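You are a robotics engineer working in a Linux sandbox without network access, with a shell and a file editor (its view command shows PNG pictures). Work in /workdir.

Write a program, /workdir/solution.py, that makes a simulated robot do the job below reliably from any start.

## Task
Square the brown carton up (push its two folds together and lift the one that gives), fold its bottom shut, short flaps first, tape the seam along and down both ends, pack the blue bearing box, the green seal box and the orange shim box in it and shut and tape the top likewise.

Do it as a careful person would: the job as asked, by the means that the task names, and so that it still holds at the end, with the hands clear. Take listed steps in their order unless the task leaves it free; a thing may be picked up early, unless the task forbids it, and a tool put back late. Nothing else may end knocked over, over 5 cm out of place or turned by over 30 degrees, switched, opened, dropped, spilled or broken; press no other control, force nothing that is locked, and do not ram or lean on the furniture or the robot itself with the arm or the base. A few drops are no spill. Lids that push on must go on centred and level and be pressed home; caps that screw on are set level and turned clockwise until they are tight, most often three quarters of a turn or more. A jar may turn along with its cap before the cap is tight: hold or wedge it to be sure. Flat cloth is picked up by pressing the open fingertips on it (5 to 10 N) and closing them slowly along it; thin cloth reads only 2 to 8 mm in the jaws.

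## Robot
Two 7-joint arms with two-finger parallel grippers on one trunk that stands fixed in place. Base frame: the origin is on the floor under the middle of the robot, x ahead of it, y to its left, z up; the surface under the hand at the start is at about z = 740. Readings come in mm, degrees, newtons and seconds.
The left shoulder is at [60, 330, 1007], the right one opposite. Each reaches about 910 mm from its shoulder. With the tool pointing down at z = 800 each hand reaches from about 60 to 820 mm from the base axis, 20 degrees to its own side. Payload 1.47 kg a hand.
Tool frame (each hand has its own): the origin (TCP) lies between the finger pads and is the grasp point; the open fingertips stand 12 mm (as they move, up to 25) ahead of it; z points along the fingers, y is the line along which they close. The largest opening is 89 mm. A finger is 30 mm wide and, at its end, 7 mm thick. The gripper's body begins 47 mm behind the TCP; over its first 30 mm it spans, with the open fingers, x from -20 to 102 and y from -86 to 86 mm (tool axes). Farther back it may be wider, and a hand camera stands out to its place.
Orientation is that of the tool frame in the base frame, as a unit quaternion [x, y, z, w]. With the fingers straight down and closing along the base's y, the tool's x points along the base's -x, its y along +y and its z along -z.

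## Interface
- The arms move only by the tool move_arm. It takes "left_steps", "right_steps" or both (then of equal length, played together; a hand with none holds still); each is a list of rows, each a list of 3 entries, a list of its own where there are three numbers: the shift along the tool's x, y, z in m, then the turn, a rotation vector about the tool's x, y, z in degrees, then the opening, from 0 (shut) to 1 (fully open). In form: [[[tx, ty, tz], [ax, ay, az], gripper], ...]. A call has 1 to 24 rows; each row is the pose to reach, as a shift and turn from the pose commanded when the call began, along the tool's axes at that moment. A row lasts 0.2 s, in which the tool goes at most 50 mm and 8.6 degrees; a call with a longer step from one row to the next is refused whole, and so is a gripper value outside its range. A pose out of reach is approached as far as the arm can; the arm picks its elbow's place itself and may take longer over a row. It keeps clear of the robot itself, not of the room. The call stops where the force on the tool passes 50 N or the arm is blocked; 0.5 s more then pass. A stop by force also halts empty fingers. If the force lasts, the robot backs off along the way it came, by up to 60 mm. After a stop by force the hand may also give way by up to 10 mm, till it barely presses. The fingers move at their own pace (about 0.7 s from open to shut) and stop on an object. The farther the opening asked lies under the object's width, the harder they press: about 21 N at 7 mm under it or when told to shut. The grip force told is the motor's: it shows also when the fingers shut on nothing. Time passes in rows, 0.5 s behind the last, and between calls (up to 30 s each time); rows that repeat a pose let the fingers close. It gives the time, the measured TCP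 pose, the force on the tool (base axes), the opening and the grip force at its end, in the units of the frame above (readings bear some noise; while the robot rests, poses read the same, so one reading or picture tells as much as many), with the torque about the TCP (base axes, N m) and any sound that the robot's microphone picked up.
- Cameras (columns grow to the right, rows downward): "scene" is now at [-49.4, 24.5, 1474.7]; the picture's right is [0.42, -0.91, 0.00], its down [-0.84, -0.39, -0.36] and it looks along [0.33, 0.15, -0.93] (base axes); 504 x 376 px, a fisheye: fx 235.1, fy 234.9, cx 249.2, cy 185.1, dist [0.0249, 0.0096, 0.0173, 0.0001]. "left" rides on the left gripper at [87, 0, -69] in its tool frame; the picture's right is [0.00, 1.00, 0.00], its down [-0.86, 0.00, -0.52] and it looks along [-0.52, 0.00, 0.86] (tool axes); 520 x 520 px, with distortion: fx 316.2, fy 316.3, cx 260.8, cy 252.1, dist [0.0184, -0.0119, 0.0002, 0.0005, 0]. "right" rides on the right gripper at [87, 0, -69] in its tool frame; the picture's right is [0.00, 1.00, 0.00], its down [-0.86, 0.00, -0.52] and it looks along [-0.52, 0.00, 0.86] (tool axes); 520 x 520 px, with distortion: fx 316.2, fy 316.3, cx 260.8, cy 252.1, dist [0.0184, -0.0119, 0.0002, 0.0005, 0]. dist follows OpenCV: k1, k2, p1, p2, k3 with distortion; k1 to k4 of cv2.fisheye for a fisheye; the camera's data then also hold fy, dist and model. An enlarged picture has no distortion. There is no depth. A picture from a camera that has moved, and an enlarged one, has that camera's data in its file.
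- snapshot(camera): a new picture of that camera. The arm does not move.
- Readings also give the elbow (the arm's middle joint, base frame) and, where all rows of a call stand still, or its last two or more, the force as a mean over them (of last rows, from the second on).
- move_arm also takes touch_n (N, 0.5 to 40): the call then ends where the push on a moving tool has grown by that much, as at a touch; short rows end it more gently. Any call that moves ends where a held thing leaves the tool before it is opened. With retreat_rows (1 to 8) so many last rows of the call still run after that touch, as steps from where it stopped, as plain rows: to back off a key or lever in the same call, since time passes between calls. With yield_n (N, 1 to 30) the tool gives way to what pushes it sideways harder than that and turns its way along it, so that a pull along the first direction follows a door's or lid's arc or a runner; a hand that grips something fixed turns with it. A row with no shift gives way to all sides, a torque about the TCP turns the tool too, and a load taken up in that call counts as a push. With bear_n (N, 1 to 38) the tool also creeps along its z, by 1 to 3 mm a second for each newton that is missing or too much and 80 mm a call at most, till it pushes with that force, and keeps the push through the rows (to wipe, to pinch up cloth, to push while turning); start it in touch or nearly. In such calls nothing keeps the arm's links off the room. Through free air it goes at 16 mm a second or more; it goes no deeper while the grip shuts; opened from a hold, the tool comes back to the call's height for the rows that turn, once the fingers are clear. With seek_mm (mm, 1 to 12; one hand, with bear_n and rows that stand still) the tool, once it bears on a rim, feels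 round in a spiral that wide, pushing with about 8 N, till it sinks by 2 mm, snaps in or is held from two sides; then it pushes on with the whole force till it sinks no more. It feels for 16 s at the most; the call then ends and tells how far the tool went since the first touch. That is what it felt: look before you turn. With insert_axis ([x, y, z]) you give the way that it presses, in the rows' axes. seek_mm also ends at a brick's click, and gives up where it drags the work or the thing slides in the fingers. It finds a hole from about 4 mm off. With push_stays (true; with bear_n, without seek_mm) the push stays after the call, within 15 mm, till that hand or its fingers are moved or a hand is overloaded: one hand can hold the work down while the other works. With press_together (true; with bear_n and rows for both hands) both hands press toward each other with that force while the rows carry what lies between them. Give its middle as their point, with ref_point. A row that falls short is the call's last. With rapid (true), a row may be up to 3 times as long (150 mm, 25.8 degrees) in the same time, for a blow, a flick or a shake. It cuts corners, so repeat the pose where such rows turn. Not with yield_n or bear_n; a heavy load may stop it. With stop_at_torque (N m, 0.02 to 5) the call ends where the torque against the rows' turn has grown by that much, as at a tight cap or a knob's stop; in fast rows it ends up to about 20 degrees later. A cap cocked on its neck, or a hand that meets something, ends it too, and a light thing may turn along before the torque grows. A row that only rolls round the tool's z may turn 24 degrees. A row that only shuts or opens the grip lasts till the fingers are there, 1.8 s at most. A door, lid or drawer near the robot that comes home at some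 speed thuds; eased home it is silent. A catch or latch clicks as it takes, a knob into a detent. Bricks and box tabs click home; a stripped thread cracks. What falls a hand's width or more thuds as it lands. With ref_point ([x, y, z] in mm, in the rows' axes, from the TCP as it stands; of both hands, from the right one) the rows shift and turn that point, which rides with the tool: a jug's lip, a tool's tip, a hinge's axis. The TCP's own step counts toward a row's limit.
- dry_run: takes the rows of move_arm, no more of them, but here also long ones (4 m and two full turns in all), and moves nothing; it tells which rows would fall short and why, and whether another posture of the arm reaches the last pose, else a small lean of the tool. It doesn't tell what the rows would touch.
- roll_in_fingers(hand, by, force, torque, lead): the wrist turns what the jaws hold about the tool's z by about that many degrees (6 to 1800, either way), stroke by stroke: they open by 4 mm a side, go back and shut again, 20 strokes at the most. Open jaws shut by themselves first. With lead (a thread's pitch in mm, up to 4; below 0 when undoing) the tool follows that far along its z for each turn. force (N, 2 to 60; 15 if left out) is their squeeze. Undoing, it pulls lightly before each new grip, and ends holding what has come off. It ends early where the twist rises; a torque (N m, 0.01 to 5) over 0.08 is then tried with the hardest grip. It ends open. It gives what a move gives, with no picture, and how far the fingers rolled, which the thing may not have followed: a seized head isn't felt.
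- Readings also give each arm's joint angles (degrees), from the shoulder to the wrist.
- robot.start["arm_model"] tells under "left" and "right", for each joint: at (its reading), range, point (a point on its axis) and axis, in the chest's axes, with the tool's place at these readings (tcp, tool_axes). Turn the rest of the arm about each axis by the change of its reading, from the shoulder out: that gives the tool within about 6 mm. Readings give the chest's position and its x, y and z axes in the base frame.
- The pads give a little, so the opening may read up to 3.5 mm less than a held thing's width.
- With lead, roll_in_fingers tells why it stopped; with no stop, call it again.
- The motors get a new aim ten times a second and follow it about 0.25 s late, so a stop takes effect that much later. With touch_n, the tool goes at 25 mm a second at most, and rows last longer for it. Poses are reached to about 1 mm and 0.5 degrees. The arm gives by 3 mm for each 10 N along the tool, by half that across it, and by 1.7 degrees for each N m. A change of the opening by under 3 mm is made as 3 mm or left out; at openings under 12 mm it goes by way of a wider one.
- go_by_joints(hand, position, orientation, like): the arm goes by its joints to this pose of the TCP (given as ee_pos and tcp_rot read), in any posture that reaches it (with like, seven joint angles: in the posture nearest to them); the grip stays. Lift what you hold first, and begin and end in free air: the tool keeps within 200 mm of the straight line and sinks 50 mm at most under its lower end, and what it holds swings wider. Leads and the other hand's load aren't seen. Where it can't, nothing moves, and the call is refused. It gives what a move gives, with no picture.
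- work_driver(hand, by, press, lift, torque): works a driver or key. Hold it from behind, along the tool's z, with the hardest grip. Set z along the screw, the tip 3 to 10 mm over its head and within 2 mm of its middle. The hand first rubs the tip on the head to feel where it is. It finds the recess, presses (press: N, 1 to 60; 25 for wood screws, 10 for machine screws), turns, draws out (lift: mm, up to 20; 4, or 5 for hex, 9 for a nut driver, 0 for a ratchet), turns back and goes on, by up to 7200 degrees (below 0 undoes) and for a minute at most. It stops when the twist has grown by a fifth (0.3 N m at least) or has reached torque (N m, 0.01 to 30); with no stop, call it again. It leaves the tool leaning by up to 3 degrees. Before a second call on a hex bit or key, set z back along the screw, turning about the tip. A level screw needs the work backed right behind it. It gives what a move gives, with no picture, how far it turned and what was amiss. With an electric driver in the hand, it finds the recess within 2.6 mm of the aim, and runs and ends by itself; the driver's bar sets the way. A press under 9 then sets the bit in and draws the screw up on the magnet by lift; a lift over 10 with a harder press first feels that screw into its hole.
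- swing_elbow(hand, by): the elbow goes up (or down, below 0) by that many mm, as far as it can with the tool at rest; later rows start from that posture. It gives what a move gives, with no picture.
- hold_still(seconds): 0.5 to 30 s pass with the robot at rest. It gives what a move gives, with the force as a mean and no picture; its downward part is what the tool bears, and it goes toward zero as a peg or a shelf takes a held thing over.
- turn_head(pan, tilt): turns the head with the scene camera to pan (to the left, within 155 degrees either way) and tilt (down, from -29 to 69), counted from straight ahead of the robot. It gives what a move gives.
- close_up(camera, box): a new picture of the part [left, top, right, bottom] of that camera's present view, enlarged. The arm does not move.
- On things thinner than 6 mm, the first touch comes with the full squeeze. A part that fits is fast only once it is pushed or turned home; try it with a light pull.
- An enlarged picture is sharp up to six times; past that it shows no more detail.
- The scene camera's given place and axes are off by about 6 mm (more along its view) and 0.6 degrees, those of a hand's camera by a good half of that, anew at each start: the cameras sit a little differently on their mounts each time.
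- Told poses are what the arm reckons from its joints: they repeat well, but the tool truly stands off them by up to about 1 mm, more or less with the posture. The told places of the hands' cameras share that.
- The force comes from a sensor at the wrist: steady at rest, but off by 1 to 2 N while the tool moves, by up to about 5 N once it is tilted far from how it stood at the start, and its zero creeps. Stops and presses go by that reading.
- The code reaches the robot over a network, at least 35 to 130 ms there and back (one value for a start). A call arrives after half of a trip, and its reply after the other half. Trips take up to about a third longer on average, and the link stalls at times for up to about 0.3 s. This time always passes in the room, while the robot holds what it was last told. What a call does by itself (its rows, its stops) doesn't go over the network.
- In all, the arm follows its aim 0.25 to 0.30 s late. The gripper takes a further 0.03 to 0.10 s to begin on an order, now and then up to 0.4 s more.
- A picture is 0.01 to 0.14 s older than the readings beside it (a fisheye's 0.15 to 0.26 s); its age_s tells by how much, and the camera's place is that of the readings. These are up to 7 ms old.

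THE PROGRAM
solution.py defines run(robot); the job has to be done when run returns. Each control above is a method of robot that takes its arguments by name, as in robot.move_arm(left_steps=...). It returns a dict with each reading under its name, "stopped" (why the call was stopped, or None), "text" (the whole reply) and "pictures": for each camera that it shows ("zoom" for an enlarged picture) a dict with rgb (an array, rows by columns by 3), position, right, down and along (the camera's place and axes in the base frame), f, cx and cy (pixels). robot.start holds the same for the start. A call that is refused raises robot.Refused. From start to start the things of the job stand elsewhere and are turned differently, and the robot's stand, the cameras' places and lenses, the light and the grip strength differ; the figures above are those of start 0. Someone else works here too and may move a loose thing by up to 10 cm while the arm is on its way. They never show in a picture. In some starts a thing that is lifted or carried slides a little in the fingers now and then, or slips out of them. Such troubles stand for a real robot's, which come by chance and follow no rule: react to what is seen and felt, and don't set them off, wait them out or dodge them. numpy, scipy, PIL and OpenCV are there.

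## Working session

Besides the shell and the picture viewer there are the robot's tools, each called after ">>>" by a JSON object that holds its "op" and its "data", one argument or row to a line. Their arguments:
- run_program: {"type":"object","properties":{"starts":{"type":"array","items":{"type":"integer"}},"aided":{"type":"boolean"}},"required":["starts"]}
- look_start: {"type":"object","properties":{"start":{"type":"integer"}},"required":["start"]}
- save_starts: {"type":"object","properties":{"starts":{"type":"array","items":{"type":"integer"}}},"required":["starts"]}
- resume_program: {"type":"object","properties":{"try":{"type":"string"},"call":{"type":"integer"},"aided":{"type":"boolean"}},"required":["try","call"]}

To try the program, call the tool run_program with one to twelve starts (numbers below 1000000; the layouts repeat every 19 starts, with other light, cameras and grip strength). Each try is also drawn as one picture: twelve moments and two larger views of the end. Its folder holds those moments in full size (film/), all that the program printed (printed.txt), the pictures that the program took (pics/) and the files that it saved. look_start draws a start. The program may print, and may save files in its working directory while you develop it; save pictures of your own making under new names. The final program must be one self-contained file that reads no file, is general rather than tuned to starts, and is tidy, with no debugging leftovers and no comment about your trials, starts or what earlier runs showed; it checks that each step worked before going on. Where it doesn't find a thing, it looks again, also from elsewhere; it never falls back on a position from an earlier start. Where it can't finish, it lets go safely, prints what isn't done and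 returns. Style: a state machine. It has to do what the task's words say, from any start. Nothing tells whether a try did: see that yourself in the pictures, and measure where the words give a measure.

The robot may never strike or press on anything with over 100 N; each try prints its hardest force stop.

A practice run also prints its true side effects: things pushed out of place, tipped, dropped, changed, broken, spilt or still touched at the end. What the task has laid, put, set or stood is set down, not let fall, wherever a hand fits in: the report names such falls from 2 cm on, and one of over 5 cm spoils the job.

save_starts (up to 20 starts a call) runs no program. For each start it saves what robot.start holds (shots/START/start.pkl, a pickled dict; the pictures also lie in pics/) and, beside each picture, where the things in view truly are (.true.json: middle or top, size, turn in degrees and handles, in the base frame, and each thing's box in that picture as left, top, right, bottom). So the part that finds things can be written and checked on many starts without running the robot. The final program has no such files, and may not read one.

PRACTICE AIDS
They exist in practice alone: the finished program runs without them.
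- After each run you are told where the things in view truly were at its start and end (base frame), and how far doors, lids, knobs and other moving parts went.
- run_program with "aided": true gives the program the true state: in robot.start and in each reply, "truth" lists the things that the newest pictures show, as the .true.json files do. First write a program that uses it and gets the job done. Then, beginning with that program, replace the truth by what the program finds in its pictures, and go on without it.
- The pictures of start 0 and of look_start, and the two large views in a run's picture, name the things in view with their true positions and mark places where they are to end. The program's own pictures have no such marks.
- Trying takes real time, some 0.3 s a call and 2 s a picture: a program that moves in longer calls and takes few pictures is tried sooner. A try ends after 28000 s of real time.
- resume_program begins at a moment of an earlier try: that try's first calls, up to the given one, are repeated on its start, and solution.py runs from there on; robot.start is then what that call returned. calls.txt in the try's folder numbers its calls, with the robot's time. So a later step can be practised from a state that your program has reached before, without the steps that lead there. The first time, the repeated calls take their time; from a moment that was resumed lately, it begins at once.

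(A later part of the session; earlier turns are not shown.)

>>> {"op": "run_program", "data": {
  "starts": [210,211,212,213,214,215,216,217,218,219]
}}

```text
start 210: the program ran to its end; ended at 840 s after 405 calls; force stops 0; side effects: none; picture: runs/067_start210/film.png
truly, at the start (base frame, mm): brown carton middle [505.0, 18.0, 742.0], turned -107.0 degrees; blue bearing box middle [410.0, 292.0, 758.0], turned 84.0 degrees; brown carton inside top [465.0, 31.0, 818.0], turned -107.0 degrees; green seal box middle [500.0, 332.0, 750.0], turned -115.0 degrees; orange shim box middle [577.0, 206.0, 752.0], turned 119.0 degrees; brown carton back bottom flap middle [379.0, -100.0, 751.0], turned to 0.0 degrees (shut 90.0, open 0.0); brown carton back wall middle [462.0, -125.0, 751.0], turned to 178.0 degrees (shut 90.0, open 0.0); brown carton left bottom flap middle [436.0, 76.0, 748.0], turned to 0.0 degrees (shut 90.0, open 0.0); brown carton front bottom flap middle [423.0, 43.0, 742.0], turned to 0.0 degrees (shut 90.0, open 0.0); brown carton left wall middle [515.0, 52.0, 748.0], turned to 2.0 degrees (shut 90.0, open 0.0); brown carton back top flap middle [544.0, -150.0, 751.0], turned to 0.0 degrees (shut 90.0, open 0.0); brown carton front top flap middle [588.0, -7.0, 742.0], turned to 0.0 degrees (shut 90.0, open 0.0); brown carton left top flap middle [594.0, 28.0, 748.0], turned to 0.0 degrees (shut 90.0, open 0.0); red tape gun middle [583.0, -304.0, 769.0], turned 20.0 degrees
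truly, at the end (base frame, mm): brown carton middle [559.0, 6.0, 790.0], turned -60.0 degrees; blue bearing box middle [520.0, -23.0, 763.0], turned 69.0 degrees; green seal box middle [448.0, 5.0, 757.0], turned 160.0 degrees; orange shim box middle [502.0, -98.0, 759.0], turned 76.0 degrees; brown carton left top flap middle [456.0, 30.0, 833.0], turned to 91.1 degrees (shut 90.0, open 0.0); brown carton left wall middle [436.0, 63.0, 790.0], turned to 89.3 degrees (shut 90.0, open 0.0); brown carton front top flap middle [526.0, -13.0, 838.0], turned to 90.3 degrees (shut 90.0, open 0.0); brown carton back top flap middle [460.0, -54.0, 838.0], turned to 90.1 degrees (shut 90.0, open 0.0); red tape gun middle [584.0, -303.0, 769.0], turned 19.0 degrees; brown carton left bottom flap middle [456.0, 30.0, 745.0], turned to 89.7 degrees (shut 90.0, open 0.0); brown carton right top flap middle [530.0, -97.0, 834.0], turned to 90.0 degrees (shut 90.0, open 0.0)
truly, parts that move: brown carton back bottom flap turns from 90 (shut) to 0 (open) degrees: 0 at the start, 0 to 90.4 on the way, 90 at the end; brown carton back wall turns from 90 (shut) to 0 (open) degrees: 178 at the start, 46.1 to 178 on the way, 90.7 at the end; brown carton left bottom flap turns from 90 (shut) to 0 (open) degrees: 0 at the start, 0 to 148.1 on the way, 89.7 at the end; brown carton front bottom flap turns from 90 (shut) to 0 (open) degrees: 0 at the start, 0 to 90.3 on the way, 90 at the end; brown carton left wall turns from 90 (shut) to 0 (open) degrees: 2 at the start, 2 to 133.9 on the way, 89.3 at the end; brown carton back top flap turns from 90 (shut) to 0 (open) degrees: 0 at the start, 0 to 90.3 on the way, 90.1 at the end; brown carton front top flap turns from 90 (shut) to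 0 (open) degrees: 0 at the start, 0 to 90.3 on the way, 90.3 at the end; brown carton left top flap turns from 90 (shut) to 0 (open) degrees: 0 at the start, 0 to 150.2 on the way, 91.1 at the end
pack: what the left hand held has slipped out
pack: a finger touched down beside the green box
Done: the carton is packed and taped.

start 211: the program ran to its end; ended at 844 s after 399 calls; force stops 0; side effects: none; picture: runs/067_start211/film.png
truly, at the start (base frame, mm): brown carton middle [496.0, -37.0, 742.0], turned -109.0 degrees; blue bearing box middle [374.0, 179.0, 758.0], turned 140.0 degrees; brown carton inside top [456.0, -24.0, 818.0], turned -109.0 degrees; green seal box middle [487.0, 236.0, 750.0], turned -167.0 degrees; orange shim box middle [544.0, 140.0, 752.0], turned 170.0 degrees; brown carton back bottom flap middle [365.0, -151.0, 751.0], turned to 0.0 degrees (shut 90.0, open 0.0); brown carton back wall middle [446.0, -179.0, 751.0], turned to 178.0 degrees (shut 90.0, open 0.0); brown carton front bottom flap middle [414.0, -9.0, 742.0], turned to 0.0 degrees (shut 90.0, open 0.0); brown carton left bottom flap middle [429.0, 23.0, 748.0], turned to 0.0 degrees (shut 90.0, open 0.0); brown carton left wall middle [507.0, -4.0, 748.0], turned to 2.0 degrees (shut 90.0, open 0.0); brown carton back top flap middle [528.0, -207.0, 751.0], turned to 0.0 degrees (shut 90.0, open 0.0); brown carton front top flap middle [577.0, -66.0, 742.0], turned to 0.0 degrees (shut 90.0, open 0.0); brown carton left top flap middle [585.0, -31.0, 748.0], turned to 0.0 degrees (shut 90.0, open 0.0)
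truly, at the end (base frame, mm): brown carton middle [558.0, 7.0, 790.0], turned -59.0 degrees; blue bearing box middle [516.0, -21.0, 763.0], turned 160.0 degrees; brown carton inside top [492.0, -32.0, 748.0], turned -59.0 degrees; green seal box middle [448.0, 6.0, 757.0], turned 159.0 degrees; orange shim box middle [501.0, -97.0, 759.0], turned -104.0 degrees; brown carton left top flap middle [455.0, 31.0, 833.0], turned to 91.5 degrees (shut 90.0, open 0.0); brown carton left wall middle [435.0, 64.0, 790.0], turned to 89.6 degrees (shut 90.0, open 0.0); brown carton front top flap middle [525.0, -12.0, 838.0], turned to 90.3 degrees (shut 90.0, open 0.0); brown carton back top flap middle [459.0, -52.0, 838.0], turned to 90.1 degrees (shut 90.0, open 0.0); red tape gun middle [595.0, -416.0, 769.0], turned -2.0 degrees; brown carton left bottom flap middle [455.0, 31.0, 745.0], turned to 89.7 degrees (shut 90.0, open 0.0)
truly, parts that move: brown carton back bottom flap turns from 90 (shut) to 0 (open) degrees: 0 at the start, 0 to 90.4 on the way, 90 at the end; brown carton back wall turns from 90 (shut) to 0 (open) degrees: 178 at the start, 45.5 to 178 on the way, 90.4 at the end; brown carton front bottom flap turns from 90 (shut) to 0 (open) degrees: 0 at the start, 0 to 90.4 on the way, 90 at the end; brown carton left bottom flap turns from 90 (shut) to 0 (open) degrees: 0 at the start, 0 to 149.7 on the way, 89.7 at the end; brown carton left wall turns from 90 (shut) to 0 (open) degrees: 2 at the start, 2 to 134.5 on the way, 89.6 at the end; brown carton back top flap turns from 90 (shut) to 0 (open) degrees: 0 at the start, -0.4 to 90.3 on the way, 90.1 at the end; brown carton front top flap turns from 90 (shut) to 0 (open) degrees: 0 at the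 start, 0 to 90.4 on the way, 90.3 at the end; brown carton left top flap turns from 90 (shut) to 0 (open) degrees: 0 at the start, 0 to 150.7 on the way, 91.5 at the end
clear: the fingers did not close on the blue box
Done: the carton is packed and taped.

start 212: the program ran to its end; ended at 779 s after 366 calls; force stops 0; side effects: none; picture: runs/067_start212/film.png
truly, at the start (base frame, mm): brown carton middle [564.0, 4.0, 742.0], turned -98.0 degrees; blue bearing box middle [443.0, 229.0, 758.0], turned -41.0 degrees; brown carton inside top [523.0, 10.0, 818.0], turned -98.0 degrees; green seal box middle [569.0, 328.0, 750.0], turned -156.0 degrees; orange shim box middle [713.0, 203.0, 752.0], turned -141.0 degrees; brown carton back bottom flap middle [459.0, -133.0, 751.0], turned to 0.0 degrees (shut 90.0, open 0.0); brown carton front bottom flap middle [479.0, 16.0, 742.0], turned to 0.0 degrees (shut 90.0, open 0.0); brown carton left bottom flap middle [487.0, 50.0, 748.0], turned to 0.0 degrees (shut 90.0, open 0.0); brown carton back wall middle [545.0, -144.0, 751.0], turned to 178.0 degrees (shut 90.0, open 0.0); brown carton left wall middle [569.0, 39.0, 748.0], turned to 2.0 degrees (shut 90.0, open 0.0); brown carton back top flap middle [630.0, -156.0, 751.0], turned to 0.0 degrees (shut 90.0, open 0.0); brown carton front top flap middle [650.0, -7.0, 742.0], turned to 0.0 degrees (shut 90.0, open 0.0); brown carton left top flap middle [651.0, 28.0, 748.0], turned to 0.0 degrees (shut 90.0, open 0.0); red tape gun middle [512.0, -388.0, 769.0], turned 34.0 degrees
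truly, at the end (base frame, mm): brown carton middle [558.0, 7.0, 790.0], turned -59.0 degrees; blue bearing box middle [516.0, -22.0, 763.0], turned -20.0 degrees; brown carton inside top [492.0, -33.0, 748.0], turned -59.0 degrees; green seal box middle [450.0, 7.0, 757.0], turned 159.0 degrees; orange shim box middle [502.0, -97.0, 759.0], turned -103.0 degrees; brown carton left top flap middle [454.0, 30.0, 833.0], turned to 91.5 degrees (shut 90.0, open 0.0); brown carton left wall middle [434.0, 63.0, 790.0], turned to 89.8 degrees (shut 90.0, open 0.0); brown carton front top flap middle [525.0, -13.0, 838.0], turned to 90.3 degrees (shut 90.0, open 0.0); red tape gun middle [511.0, -387.0, 769.0], turned 34.0 degrees; brown carton back top flap middle [459.0, -53.0, 838.0], turned to 90.2 degrees (shut 90.0, open 0.0); brown carton left bottom flap middle [454.0, 30.0, 745.0], turned to 89.7 degrees (shut 90.0, open 0.0); brown carton right top flap middle [530.0, -96.0, 834.0], turned to 90.1 degrees (shut 90.0, open 0.0)
truly, parts that move: brown carton back bottom flap turns from 90 (shut) to 0 (open) degrees: 0 at the start, 0 to 90.4 on the way, 90 at the end; brown carton front bottom flap turns from 90 (shut) to 0 (open) degrees: 0 at the start, 0 to 90.4 on the way, 90 at the end; brown carton left bottom flap turns from 90 (shut) to 0 (open) degrees: 0 at the start, 0 to 149.8 on the way, 89.7 at the end; brown carton back wall turns from 90 (shut) to 0 (open) degrees: 178 at the start, 45.7 to 178 on the way, 90.2 at the end; brown carton left wall turns from 90 (shut) to 0 (open) degrees: 2 at the start, 2 to 134.3 on the way, 89.8 at the end; brown carton back top flap turns from 90 (shut) to 0 (open) degrees: 0 at the start, -0.2 to 90.3 on the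 way, 90.2 at the end; brown carton front top flap turns from 90 (shut) to 0 (open) degrees: 0 at the start, -0.2 to 90.4 on the way, 90.3 at the end; brown carton left top flap turns from 90 (shut) to 0 (open) degrees: 0 at the start, 0 to 150.7 on the way, 91.5 at the end
Done: the carton is packed and taped.

start 213: the program ran to its end; ended at 793 s after 376 calls; force stops 0; side effects: none; picture: runs/067_start213/film.png
truly, at the start (base frame, mm): brown carton middle [544.0, 38.0, 742.0], turned -91.0 degrees; blue bearing box middle [386.0, 246.0, 758.0], turned -25.0 degrees; brown carton inside top [502.0, 39.0, 818.0], turned -91.0 degrees; green seal box middle [575.0, 293.0, 750.0], turned 99.0 degrees; orange shim box middle [679.0, 225.0, 752.0], turned -179.0 degrees; brown carton back bottom flap middle [454.0, -110.0, 751.0], turned to 0.0 degrees (shut 90.0, open 0.0); brown carton front bottom flap middle [458.0, 40.0, 742.0], turned to 0.0 degrees (shut 90.0, open 0.0); brown carton back wall middle [541.0, -112.0, 751.0], turned to 178.0 degrees (shut 90.0, open 0.0); brown carton left bottom flap middle [462.0, 75.0, 748.0], turned to 0.0 degrees (shut 90.0, open 0.0); brown carton left wall middle [545.0, 73.0, 748.0], turned to 2.0 degrees (shut 90.0, open 0.0); brown carton back top flap middle [627.0, -114.0, 751.0], turned to 0.0 degrees (shut 90.0, open 0.0); brown carton front top flap middle [630.0, 36.0, 742.0], turned to 0.0 degrees (shut 90.0, open 0.0); brown carton left top flap middle [627.0, 71.0, 748.0], turned to 0.0 degrees (shut 90.0, open 0.0); red tape gun middle [542.0, -341.0, 769.0], turned 6.0 degrees; carton leaflet middle [859.0, -158.0, 873.0], turned -96.0 degrees
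truly, at the end (base frame, mm): brown carton middle [560.0, 7.0, 790.0], turned -59.0 degrees; blue bearing box middle [516.0, -21.0, 765.0], turned -110.0 degrees; brown carton inside top [494.0, -33.0, 748.0], turned -59.0 degrees; green seal box middle [445.0, 8.0, 757.0], turned -20.0 degrees; orange shim box middle [501.0, -98.0, 759.0], turned -103.0 degrees; brown carton left top flap middle [456.0, 30.0, 833.0], turned to 91.4 degrees (shut 90.0, open 0.0); brown carton left wall middle [436.0, 63.0, 790.0], turned to 89.6 degrees (shut 90.0, open 0.0); brown carton front top flap middle [527.0, -13.0, 838.0], turned to 90.3 degrees (shut 90.0, open 0.0); red tape gun middle [541.0, -341.0, 769.0], turned 6.0 degrees; brown carton back top flap middle [461.0, -53.0, 838.0], turned to 90.1 degrees (shut 90.0, open 0.0); brown carton left bottom flap middle [456.0, 30.0, 745.0], turned to 89.7 degrees (shut 90.0, open 0.0)
truly, parts that move: brown carton back bottom flap turns from 90 (shut) to 0 (open) degrees: 0 at the start, 0 to 90.4 on the way, 90 at the end; brown carton front bottom flap turns from 90 (shut) to 0 (open) degrees: 0 at the start, 0 to 90.4 on the way, 90 at the end; brown carton back wall turns from 90 (shut) to 0 (open) degrees: 178 at the start, 45.3 to 178 on the way, 90.4 at the end; brown carton left bottom flap turns from 90 (shut) to 0 (open) degrees: 0 at the start, 0 to 150.6 on the way, 89.7 at the end; brown carton left wall turns from 90 (shut) to 0 (open) degrees: 2 at the start, 2 to 134.7 on the way, 89.6 at the end; brown carton back top flap turns from 90 (shut) to 0 (open) degrees: 0 at the start, -0.3 to 90.3 on the way, 90.1 at the end; brown carton front top flap turns from 90 (shut) to 0 (open) degrees: 0 at the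 start, -0.3 to 90.4 on the way, 90.3 at the end; brown carton left top flap turns from 90 (shut) to 0 (open) degrees: 0 at the start, 0 to 150.7 on the way, 91.4 at the end
Done: the carton is packed and taped.

start 214: the program ran to its end; ended at 835 s after 401 calls; force stops 0; side effects: none; picture: runs/067_start214/film.png
truly, at the start (base frame, mm): brown carton middle [556.0, -81.0, 742.0], turned -66.0 degrees; blue bearing box middle [531.0, 98.0, 758.0], turned 171.0 degrees; brown carton inside top [517.0, -98.0, 818.0], turned -66.0 degrees; green seal box middle [635.0, 176.0, 750.0], turned 133.0 degrees; orange shim box middle [438.0, 214.0, 752.0], turned 21.0 degrees; brown carton front bottom flap middle [477.0, -116.0, 742.0], turned to 0.0 degrees (shut 90.0, open 0.0); brown carton left bottom flap middle [466.0, -83.0, 748.0], turned to 0.0 degrees (shut 90.0, open 0.0); brown carton back bottom flap middle [538.0, -253.0, 751.0], turned to 0.0 degrees (shut 90.0, open 0.0); brown carton left wall middle [541.0, -49.0, 748.0], turned to 2.0 degrees (shut 90.0, open 0.0); brown carton left top flap middle [617.0, -15.0, 748.0], turned to 0.0 degrees (shut 90.0, open 0.0); brown carton back wall middle [617.0, -218.0, 751.0], turned to 178.0 degrees (shut 90.0, open 0.0); brown carton front top flap middle [635.0, -46.0, 742.0], turned to 0.0 degrees (shut 90.0, open 0.0); brown carton back top flap middle [696.0, -182.0, 751.0], turned to 0.0 degrees (shut 90.0, open 0.0); red tape gun middle [620.0, -419.0, 769.0], turned -11.0 degrees
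truly, at the end (base frame, mm): brown carton middle [558.0, 7.0, 790.0], turned -59.0 degrees; blue bearing box middle [516.0, -22.0, 763.0], turned 70.0 degrees; brown carton inside top [492.0, -33.0, 748.0], turned -59.0 degrees; green seal box middle [448.0, 5.0, 757.0], turned -19.0 degrees; orange shim box middle [502.0, -100.0, 759.0], turned 76.0 degrees; brown carton left top flap middle [455.0, 30.0, 833.0], turned to 91.4 degrees (shut 90.0, open 0.0); brown carton left wall middle [435.0, 63.0, 790.0], turned to 89.4 degrees (shut 90.0, open 0.0); brown carton front top flap middle [526.0, -13.0, 838.0], turned to 90.3 degrees (shut 90.0, open 0.0); brown carton back top flap middle [460.0, -54.0, 838.0], turned to 90.2 degrees (shut 90.0, open 0.0); brown carton left bottom flap middle [455.0, 30.0, 745.0], turned to 89.7 degrees (shut 90.0, open 0.0); red tape gun middle [622.0, -417.0, 769.0], turned -11.0 degrees; brown carton right top flap middle [530.0, -97.0, 834.0], turned to 90.4 degrees (shut 90.0, open 0.0)
truly, parts that move: brown carton front bottom flap turns from 90 (shut) to 0 (open) degrees: 0 at the start, 0 to 90.4 on the way, 90 at the end; brown carton left bottom flap turns from 90 (shut) to 0 (open) degrees: 0 at the start, 0 to 149.6 on the way, 89.7 at the end; brown carton back bottom flap turns from 90 (shut) to 0 (open) degrees: 0 at the start, 0 to 90.4 on the way, 90 at the end; brown carton left wall turns from 90 (shut) to 0 (open) degrees: 2 at the start, 2 to 134.7 on the way, 89.4 at the end; brown carton left top flap turns from 90 (shut) to 0 (open) degrees: 0 at the start, 0 to 150.7 on the way, 91.4 at the end; brown carton back wall turns from 90 (shut) to 0 (open) degrees: 178 at the start, 45.3 to 178 on the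 way, 90.6 at the end; brown carton front top flap turns from 90 (shut) to 0 (open) degrees: 0 at the start, -0.3 to 90.4 on the way, 90.3 at the end; brown carton back top flap turns from 90 (shut) to 0 (open) degrees: 0 at the start, 0 to 90.4 on the way, 90.2 at the end
Done: the carton is packed and taped.

start 215: the program ran to its end; ended at 843 s after 379 calls; force stops 0; side effects: none; picture: runs/067_start215/film.png
truly, at the start (base frame, mm): brown carton middle [603.0, -71.0, 742.0], turned -89.0 degrees; blue bearing box middle [460.0, 271.0, 758.0], turned -137.0 degrees; brown carton inside top [561.0, -72.0, 818.0], turned -89.0 degrees; green seal box middle [624.0, 149.0, 750.0], turned 150.0 degrees; orange shim box middle [592.0, 276.0, 752.0], turned 139.0 degrees; brown carton back bottom flap middle [519.0, -223.0, 751.0], turned to 0.0 degrees (shut 90.0, open 0.0); brown carton front bottom flap middle [516.0, -73.0, 742.0], turned to 0.0 degrees (shut 90.0, open 0.0); brown carton left bottom flap middle [520.0, -38.0, 748.0], turned to 0.0 degrees (shut 90.0, open 0.0); brown carton back wall middle [605.0, -221.0, 751.0], turned to 178.0 degrees (shut 90.0, open 0.0); brown carton left wall middle [602.0, -36.0, 748.0], turned to 2.0 degrees (shut 90.0, open 0.0); brown carton back top flap middle [691.0, -220.0, 751.0], turned to 0.0 degrees (shut 90.0, open 0.0); brown carton front top flap middle [689.0, -70.0, 742.0], turned to 0.0 degrees (shut 90.0, open 0.0); brown carton left top flap middle [685.0, -35.0, 748.0], turned to 0.0 degrees (shut 90.0, open 0.0); red tape gun middle [624.0, -440.0, 769.0], turned 30.0 degrees
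truly, at the end (base frame, mm): brown carton middle [559.0, 7.0, 790.0], turned -59.0 degrees; blue bearing box middle [518.0, -21.0, 765.0], turned -111.0 degrees; brown carton inside top [493.0, -32.0, 748.0], turned -59.0 degrees; green seal box middle [449.0, 7.0, 757.0], turned -20.0 degrees; orange shim box middle [500.0, -98.0, 759.0], turned 76.0 degrees; brown carton left top flap middle [456.0, 31.0, 833.0], turned to 91.5 degrees (shut 90.0, open 0.0); brown carton left wall middle [436.0, 64.0, 790.0], turned to 89.5 degrees (shut 90.0, open 0.0); brown carton front top flap middle [526.0, -12.0, 838.0], turned to 90.3 degrees (shut 90.0, open 0.0); brown carton back top flap middle [461.0, -53.0, 838.0], turned to 90.1 degrees (shut 90.0, open 0.0); brown carton left bottom flap middle [456.0, 31.0, 745.0], turned to 89.7 degrees (shut 90.0, open 0.0); red tape gun middle [624.0, -440.0, 769.0], turned 30.0 degrees; brown carton right top flap middle [531.0, -96.0, 834.0], turned to 90.2 degrees (shut 90.0, open 0.0)
truly, parts that move: brown carton back bottom flap turns from 90 (shut) to 0 (open) degrees: 0 at the start, 0 to 90.4 on the way, 90 at the end; brown carton front bottom flap turns from 90 (shut) to 0 (open) degrees: 0 at the start, 0 to 90.4 on the way, 90 at the end; brown carton left bottom flap turns from 90 (shut) to 0 (open) degrees: 0 at the start, 0 to 149.6 on the way, 89.7 at the end; brown carton back wall turns from 90 (shut) to 0 (open) degrees: 178 at the start, 45 to 178 on the way, 90.5 at the end; brown carton left wall turns from 90 (shut) to 0 (open) degrees: 2 at the start, 2 to 135 on the way, 89.5 at the end; brown carton back top flap turns from 90 (shut) to 0 (open) degrees: 0 at the start, 0 to 90.3 on the way,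 90.1 at the end; brown carton front top flap turns from 90 (shut) to 0 (open) degrees: 0 at the start, -0.5 to 90.4 on the way, 90.3 at the end; brown carton left top flap turns from 90 (shut) to 0 (open) degrees: 0 at the start, 0 to 150.8 on the way, 91.5 at the end
Done: the carton is packed and taped.

start 216: the program ran to its end; ended at 816 s after 381 calls; force stops 0; side effects: none; picture: runs/067_start216/film.png
truly, at the start (base frame, mm): brown carton middle [505.0, -75.0, 742.0], turned -80.0 degrees; blue bearing box middle [554.0, 125.0, 758.0], turned 9.0 degrees; brown carton inside top [463.0, -83.0, 818.0], turned -80.0 degrees; green seal box middle [646.0, 228.0, 750.0], turned 81.0 degrees; orange shim box middle [693.0, 128.0, 752.0], turned 15.0 degrees; brown carton back bottom flap middle [447.0, -239.0, 751.0], turned to 0.0 degrees (shut 90.0, open 0.0); brown carton front bottom flap middle [420.0, -91.0, 742.0], turned to 0.0 degrees (shut 90.0, open 0.0); brown carton back wall middle [532.0, -223.0, 751.0], turned to 178.0 degrees (shut 90.0, open 0.0); brown carton left bottom flap middle [417.0, -56.0, 748.0], turned to 0.0 degrees (shut 90.0, open 0.0); brown carton left wall middle [498.0, -41.0, 748.0], turned to 2.0 degrees (shut 90.0, open 0.0); brown carton back top flap middle [617.0, -207.0, 751.0], turned to 0.0 degrees (shut 90.0, open 0.0); brown carton front top flap middle [589.0, -60.0, 742.0], turned to 0.0 degrees (shut 90.0, open 0.0); brown carton left top flap middle [579.0, -26.0, 748.0], turned to 0.0 degrees (shut 90.0, open 0.0); red tape gun middle [591.0, -488.0, 769.0], turned 9.0 degrees
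truly, at the end (base frame, mm): brown carton middle [560.0, 6.0, 790.0], turned -59.0 degrees; blue bearing box middle [520.0, -22.0, 763.0], turned -111.0 degrees; brown carton inside top [494.0, -33.0, 748.0], turned -59.0 degrees; green seal box middle [448.0, 7.0, 757.0], turned -21.0 degrees; orange shim box middle [504.0, -99.0, 759.0], turned 76.0 degrees; brown carton left top flap middle [457.0, 30.0, 833.0], turned to 91.4 degrees (shut 90.0, open 0.0); brown carton left wall middle [437.0, 63.0, 790.0], turned to 89.6 degrees (shut 90.0, open 0.0); brown carton front top flap middle [527.0, -13.0, 838.0], turned to 90.3 degrees (shut 90.0, open 0.0); brown carton back top flap middle [461.0, -53.0, 838.0], turned to 90.2 degrees (shut 90.0, open 0.0); red tape gun middle [589.0, -485.0, 769.0], turned 9.0 degrees; brown carton left bottom flap middle [457.0, 30.0, 745.0], turned to 89.7 degrees (shut 90.0, open 0.0)
truly, parts that move: brown carton back bottom flap turns from 90 (shut) to 0 (open) degrees: 0 at the start, 0 to 90.3 on the way, 90 at the end; brown carton front bottom flap turns from 90 (shut) to 0 (open) degrees: 0 at the start, 0 to 90.3 on the way, 90 at the end; brown carton back wall turns from 90 (shut) to 0 (open) degrees: 178 at the start, 46.2 to 178 on the way, 90.4 at the end; brown carton left bottom flap turns from 90 (shut) to 0 (open) degrees: 0 at the start, 0 to 150.4 on the way, 89.7 at the end; brown carton left wall turns from 90 (shut) to 0 (open) degrees: 2 at the start, 2 to 133.8 on the way, 89.6 at the end; brown carton back top flap turns from 90 (shut) to 0 (open) degrees: 0 at the start, -0.5 to 90.3 on the way, 90.2 at the end; brown carton front top flap turns from 90 (shut) to 0 (open) degrees: 0 at the start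, -0.2 to 90.3 on the way, 90.3 at the end; brown carton left top flap turns from 90 (shut) to 0 (open) degrees: 0 at the start, 0 to 150.7 on the way, 91.4 at the end
Done: the carton is packed and taped.

start 217: the program ran to its end; ended at 801 s after 383 calls; force stops 0; side effects: none; picture: runs/067_start217/film.png
truly, at the start (base frame, mm): brown carton middle [628.0, 0.0, 742.0], turned -109.0 degrees; blue bearing box middle [638.0, 174.0, 758.0], turned 8.0 degrees; brown carton inside top [588.0, 14.0, 818.0], turned -109.0 degrees; green seal box middle [739.0, 250.0, 750.0], turned 32.0 degrees; orange shim box middle [563.0, 217.0, 752.0], turned 98.0 degrees; brown carton back bottom flap middle [499.0, -114.0, 751.0], turned to 0.0 degrees (shut 90.0, open 0.0); brown carton right bottom flap middle [491.0, -149.0, 744.0], turned to -0.0 degrees (shut 90.0, open 0.0); brown carton back wall middle [581.0, -142.0, 751.0], turned to 178.0 degrees (shut 90.0, open 0.0); brown carton front bottom flap middle [546.0, 28.0, 742.0], turned to 0.0 degrees (shut 90.0, open 0.0); brown carton left bottom flap middle [561.0, 60.0, 748.0], turned to 0.0 degrees (shut 90.0, open 0.0); brown carton back top flap middle [662.0, -169.0, 751.0], turned to 0.0 degrees (shut 90.0, open 0.0); brown carton left wall middle [639.0, 34.0, 748.0], turned to 2.0 degrees (shut 90.0, open 0.0); brown carton front top flap middle [710.0, -27.0, 742.0], turned to 0.0 degrees (shut 90.0, open 0.0); brown carton left top flap middle [718.0, 7.0, 748.0], turned to 0.0 degrees (shut 90.0, open 0.0); red tape gun middle [642.0, -345.0, 769.0], turned -4.0 degrees
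truly, at the end (base frame, mm): brown carton middle [559.0, 8.0, 790.0], turned -60.0 degrees; blue bearing box middle [516.0, -20.0, 765.0], turned -110.0 degrees; brown carton inside top [492.0, -30.0, 748.0], turned -60.0 degrees; green seal box middle [448.0, 7.0, 757.0], turned -19.0 degrees; orange shim box middle [500.0, -96.0, 759.0], turned 77.0 degrees; brown carton left top flap middle [456.0, 33.0, 834.0], turned to 90.9 degrees (shut 90.0, open 0.0); brown carton left wall middle [436.0, 65.0, 790.0], turned to 89.5 degrees (shut 90.0, open 0.0); brown carton front top flap middle [526.0, -11.0, 838.0], turned to 90.3 degrees (shut 90.0, open 0.0); brown carton back top flap middle [460.0, -51.0, 838.0], turned to 90.2 degrees (shut 90.0, open 0.0); brown carton left bottom flap middle [456.0, 33.0, 745.0], turned to 89.7 degrees (shut 90.0, open 0.0)
truly, parts that move: brown carton back bottom flap turns from 90 (shut) to 0 (open) degrees: 0 at the start, 0 to 90.3 on the way, 90 at the end; brown carton right bottom flap turns from 90 (shut) to 0 (open) degrees: -0 at the start, -0 to 149.2 on the way, 89.7 at the end; brown carton back wall turns from 90 (shut) to 0 (open) degrees: 178 at the start, 45.5 to 178 on the way, 90.5 at the end; brown carton front bottom flap turns from 90 (shut) to 0 (open) degrees: 0 at the start, 0 to 90.3 on the way, 90 at the end; brown carton left bottom flap turns from 90 (shut) to 0 (open) degrees: 0 at the start, 0 to 148.8 on the way, 89.7 at the end; brown carton back top flap turns from 90 (shut) to 0 (open) degrees: 0 at the start, -0.8 to 90.3 on the way, 90.2 at the end; brown carton left wall turns from 90 (shut) to 0 (open) degrees: 2 at the start, 2 to 134.5 on the way, 89.5 at the end; brown carton front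 top flap turns from 90 (shut) to 0 (open) degrees: 0 at the start, 0 to 90.3 on the way, 90.3 at the end
Done: the carton is packed and taped.

start 218: the program ran to its end; ended at 810 s after 391 calls; force stops 0; side effects: none; picture: runs/067_start218/film.png
truly, at the start (base frame, mm): brown carton middle [456.0, -63.0, 742.0], turned -10.0 degrees; blue bearing box middle [387.0, 248.0, 758.0], turned -105.0 degrees; brown carton inside top [449.0, -104.0, 818.0], turned -10.0 degrees; green seal box middle [553.0, 281.0, 750.0], turned 39.0 degrees; orange shim box middle [668.0, 219.0, 752.0], turned 30.0 degrees; brown carton left top flap middle [435.0, 24.0, 748.0], turned to 0.0 degrees (shut 90.0, open 0.0); brown carton front top flap middle [470.0, 22.0, 742.0], turned to 0.0 degrees (shut 90.0, open 0.0); brown carton left bottom flap middle [407.0, -138.0, 748.0], turned to 0.0 degrees (shut 90.0, open 0.0); brown carton front bottom flap middle [441.0, -148.0, 742.0], turned to 0.0 degrees (shut 90.0, open 0.0); brown carton left wall middle [421.0, -57.0, 748.0], turned to 2.0 degrees (shut 90.0, open 0.0); brown carton back bottom flap middle [589.0, -173.0, 751.0], turned to 0.0 degrees (shut 90.0, open 0.0); brown carton back top flap middle [618.0, -3.0, 751.0], turned to 0.0 degrees (shut 90.0, open 0.0); brown carton back wall middle [604.0, -88.0, 751.0], turned to 178.0 degrees (shut 90.0, open 0.0)
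truly, at the end (base frame, mm): brown carton middle [558.0, 8.0, 790.0], turned -60.0 degrees; blue bearing box middle [522.0, -23.0, 763.0], turned -110.0 degrees; brown carton inside top [492.0, -31.0, 748.0], turned -60.0 degrees; green seal box middle [451.0, 3.0, 757.0], turned -22.0 degrees; orange shim box middle [501.0, -97.0, 759.0], turned 76.0 degrees; brown carton left top flap middle [456.0, 32.0, 834.0], turned to 90.0 degrees (shut 90.0, open 0.0); brown carton left wall middle [436.0, 65.0, 790.0], turned to 88.9 degrees (shut 90.0, open 0.0); brown carton front top flap middle [525.0, -12.0, 838.0], turned to 90.3 degrees (shut 90.0, open 0.0); brown carton back top flap middle [460.0, -53.0, 838.0], turned to 90.0 degrees (shut 90.0, open 0.0); red tape gun middle [571.0, -483.0, 769.0], turned -1.0 degrees; brown carton left bottom flap middle [456.0, 32.0, 745.0], turned to 89.7 degrees (shut 90.0, open 0.0)
truly, parts that move: brown carton left top flap turns from 90 (shut) to 0 (open) degrees: 0 at the start, 0 to 146.9 on the way, 90 at the end; brown carton front top flap turns from 90 (shut) to 0 (open) degrees: 0 at the start, 0 to 90.3 on the way, 90.3 at the end; brown carton left bottom flap turns from 90 (shut) to 0 (open) degrees: 0 at the start, 0 to 150.9 on the way, 89.7 at the end; brown carton front bottom flap turns from 90 (shut) to 0 (open) degrees: 0 at the start, 0 to 90.4 on the way, 90 at the end; brown carton left wall turns from 90 (shut) to 0 (open) degrees: 2 at the start, 2 to 134.6 on the way, 88.9 at the end; brown carton back bottom flap turns from 90 (shut) to 0 (open) degrees: 0 at the start, 0 to 90.4 on the way, 90 at the end; brown carton back top flap turns from 90 (shut) to 0 (open) degrees: 0 at the start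, 0 to 90.3 on the way, 90 at the end; brown carton back wall turns from 90 (shut) to 0 (open) degrees: 178 at the start, 45.4 to 178 on the way, 91.1 at the end
Done: the carton is packed and taped.

start 219: the program ran to its end; ended at 825 s after 392 calls; force stops 0; side effects: none; picture: runs/067_start219/film.png
truly, at the start (base frame, mm): blue bearing box middle [468.0, 260.0, 758.0], turned -16.0 degrees; brown carton inside top [625.0, 14.0, 818.0], turned -175.0 degrees; green seal box middle [560.0, 262.0, 750.0], turned -2.0 degrees; orange shim box middle [446.0, 172.0, 752.0], turned -180.0 degrees; brown carton back top flap middle [487.0, -127.0, 751.0], turned to 0.0 degrees (shut 90.0, open 0.0); brown carton back wall middle [480.0, -41.0, 751.0], turned to 178.0 degrees (shut 90.0, open 0.0); brown carton back bottom flap middle [472.0, 45.0, 751.0], turned to 0.0 degrees (shut 90.0, open 0.0); brown carton right bottom flap middle [438.0, 39.0, 744.0], turned to -0.0 degrees (shut 90.0, open 0.0); brown carton front top flap middle [636.0, -114.0, 742.0], turned to 0.0 degrees (shut 90.0, open 0.0); brown carton left top flap middle [671.0, -107.0, 748.0], turned to 0.0 degrees (shut 90.0, open 0.0); brown carton left wall middle [664.0, -25.0, 748.0], turned to 2.0 degrees (shut 90.0, open 0.0); brown carton front bottom flap middle [622.0, 58.0, 742.0], turned to 0.0 degrees (shut 90.0, open 0.0); brown carton left bottom flap middle [657.0, 57.0, 748.0], turned to 0.0 degrees (shut 90.0, open 0.0); red tape gun middle [564.0, -451.0, 769.0], turned 10.0 degrees
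truly, at the end (base frame, mm): brown carton middle [559.0, 8.0, 790.0], turned -59.0 degrees; blue bearing box middle [517.0, -20.0, 763.0], turned -20.0 degrees; brown carton inside top [493.0, -31.0, 748.0], turned -59.0 degrees; green seal box middle [446.0, 8.0, 757.0], turned -20.0 degrees; orange shim box middle [501.0, -96.0, 759.0], turned -104.0 degrees; brown carton left top flap middle [456.0, 32.0, 833.0], turned to 91.5 degrees (shut 90.0, open 0.0); brown carton left wall middle [436.0, 65.0, 790.0], turned to 90.0 degrees (shut 90.0, open 0.0); brown carton front top flap middle [526.0, -12.0, 838.0], turned to 90.3 degrees (shut 90.0, open 0.0); brown carton back top flap middle [460.0, -51.0, 838.0], turned to 90.1 degrees (shut 90.0, open 0.0); red tape gun middle [564.0, -452.0, 769.0], turned 11.0 degrees; brown carton left bottom flap middle [456.0, 32.0, 745.0], turned to 89.7 degrees (shut 90.0, open 0.0)
truly, parts that move: brown carton back top flap turns from 90 (shut) to 0 (open) degrees: 0 at the start, 0 to 90.3 on the way, 90.1 at the end; brown carton back wall turns from 90 (shut) to 0 (open) degrees: 178 at the start, 45.5 to 178 on the way, 90 at the end; brown carton back bottom flap turns from 90 (shut) to 0 (open) degrees: 0 at the start, 0 to 90.4 on the way, 90 at the end; brown carton right bottom flap turns from 90 (shut) to 0 (open) degrees: -0 at the start, -0.2 to 150.8 on the way, 89.7 at the end; brown carton front top flap turns from 90 (shut) to 0 (open) degrees: 0 at the start, -0.2 to 90.3 on the way, 90.3 at the end; brown carton left top flap turns from 90 (shut) to 0 (open) degrees: 0 at the start, 0 to 150.7 on the way, 91.5 at the end; brown carton left wall turns from 90 (shut) to 0 (open) degrees: 2 at the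 start, 2 to 134.5 on the way, 90 at the end; brown carton front bottom flap turns from 90 (shut) to 0 (open) degrees: 0 at the start, 0 to 90.3 on the way, 90 at the end
Done: the carton is packed and taped.
```

```bash
cd /workdir; python3 dev/verify.py 067; python3 -c "
from PIL import Image
im=Image.open('/tmp/t.png'); im.resize((im.width*3//4,im.height*3//4),Image.LANCZOS).save('/tmp/t.png')"
```

```text
(no output)
```

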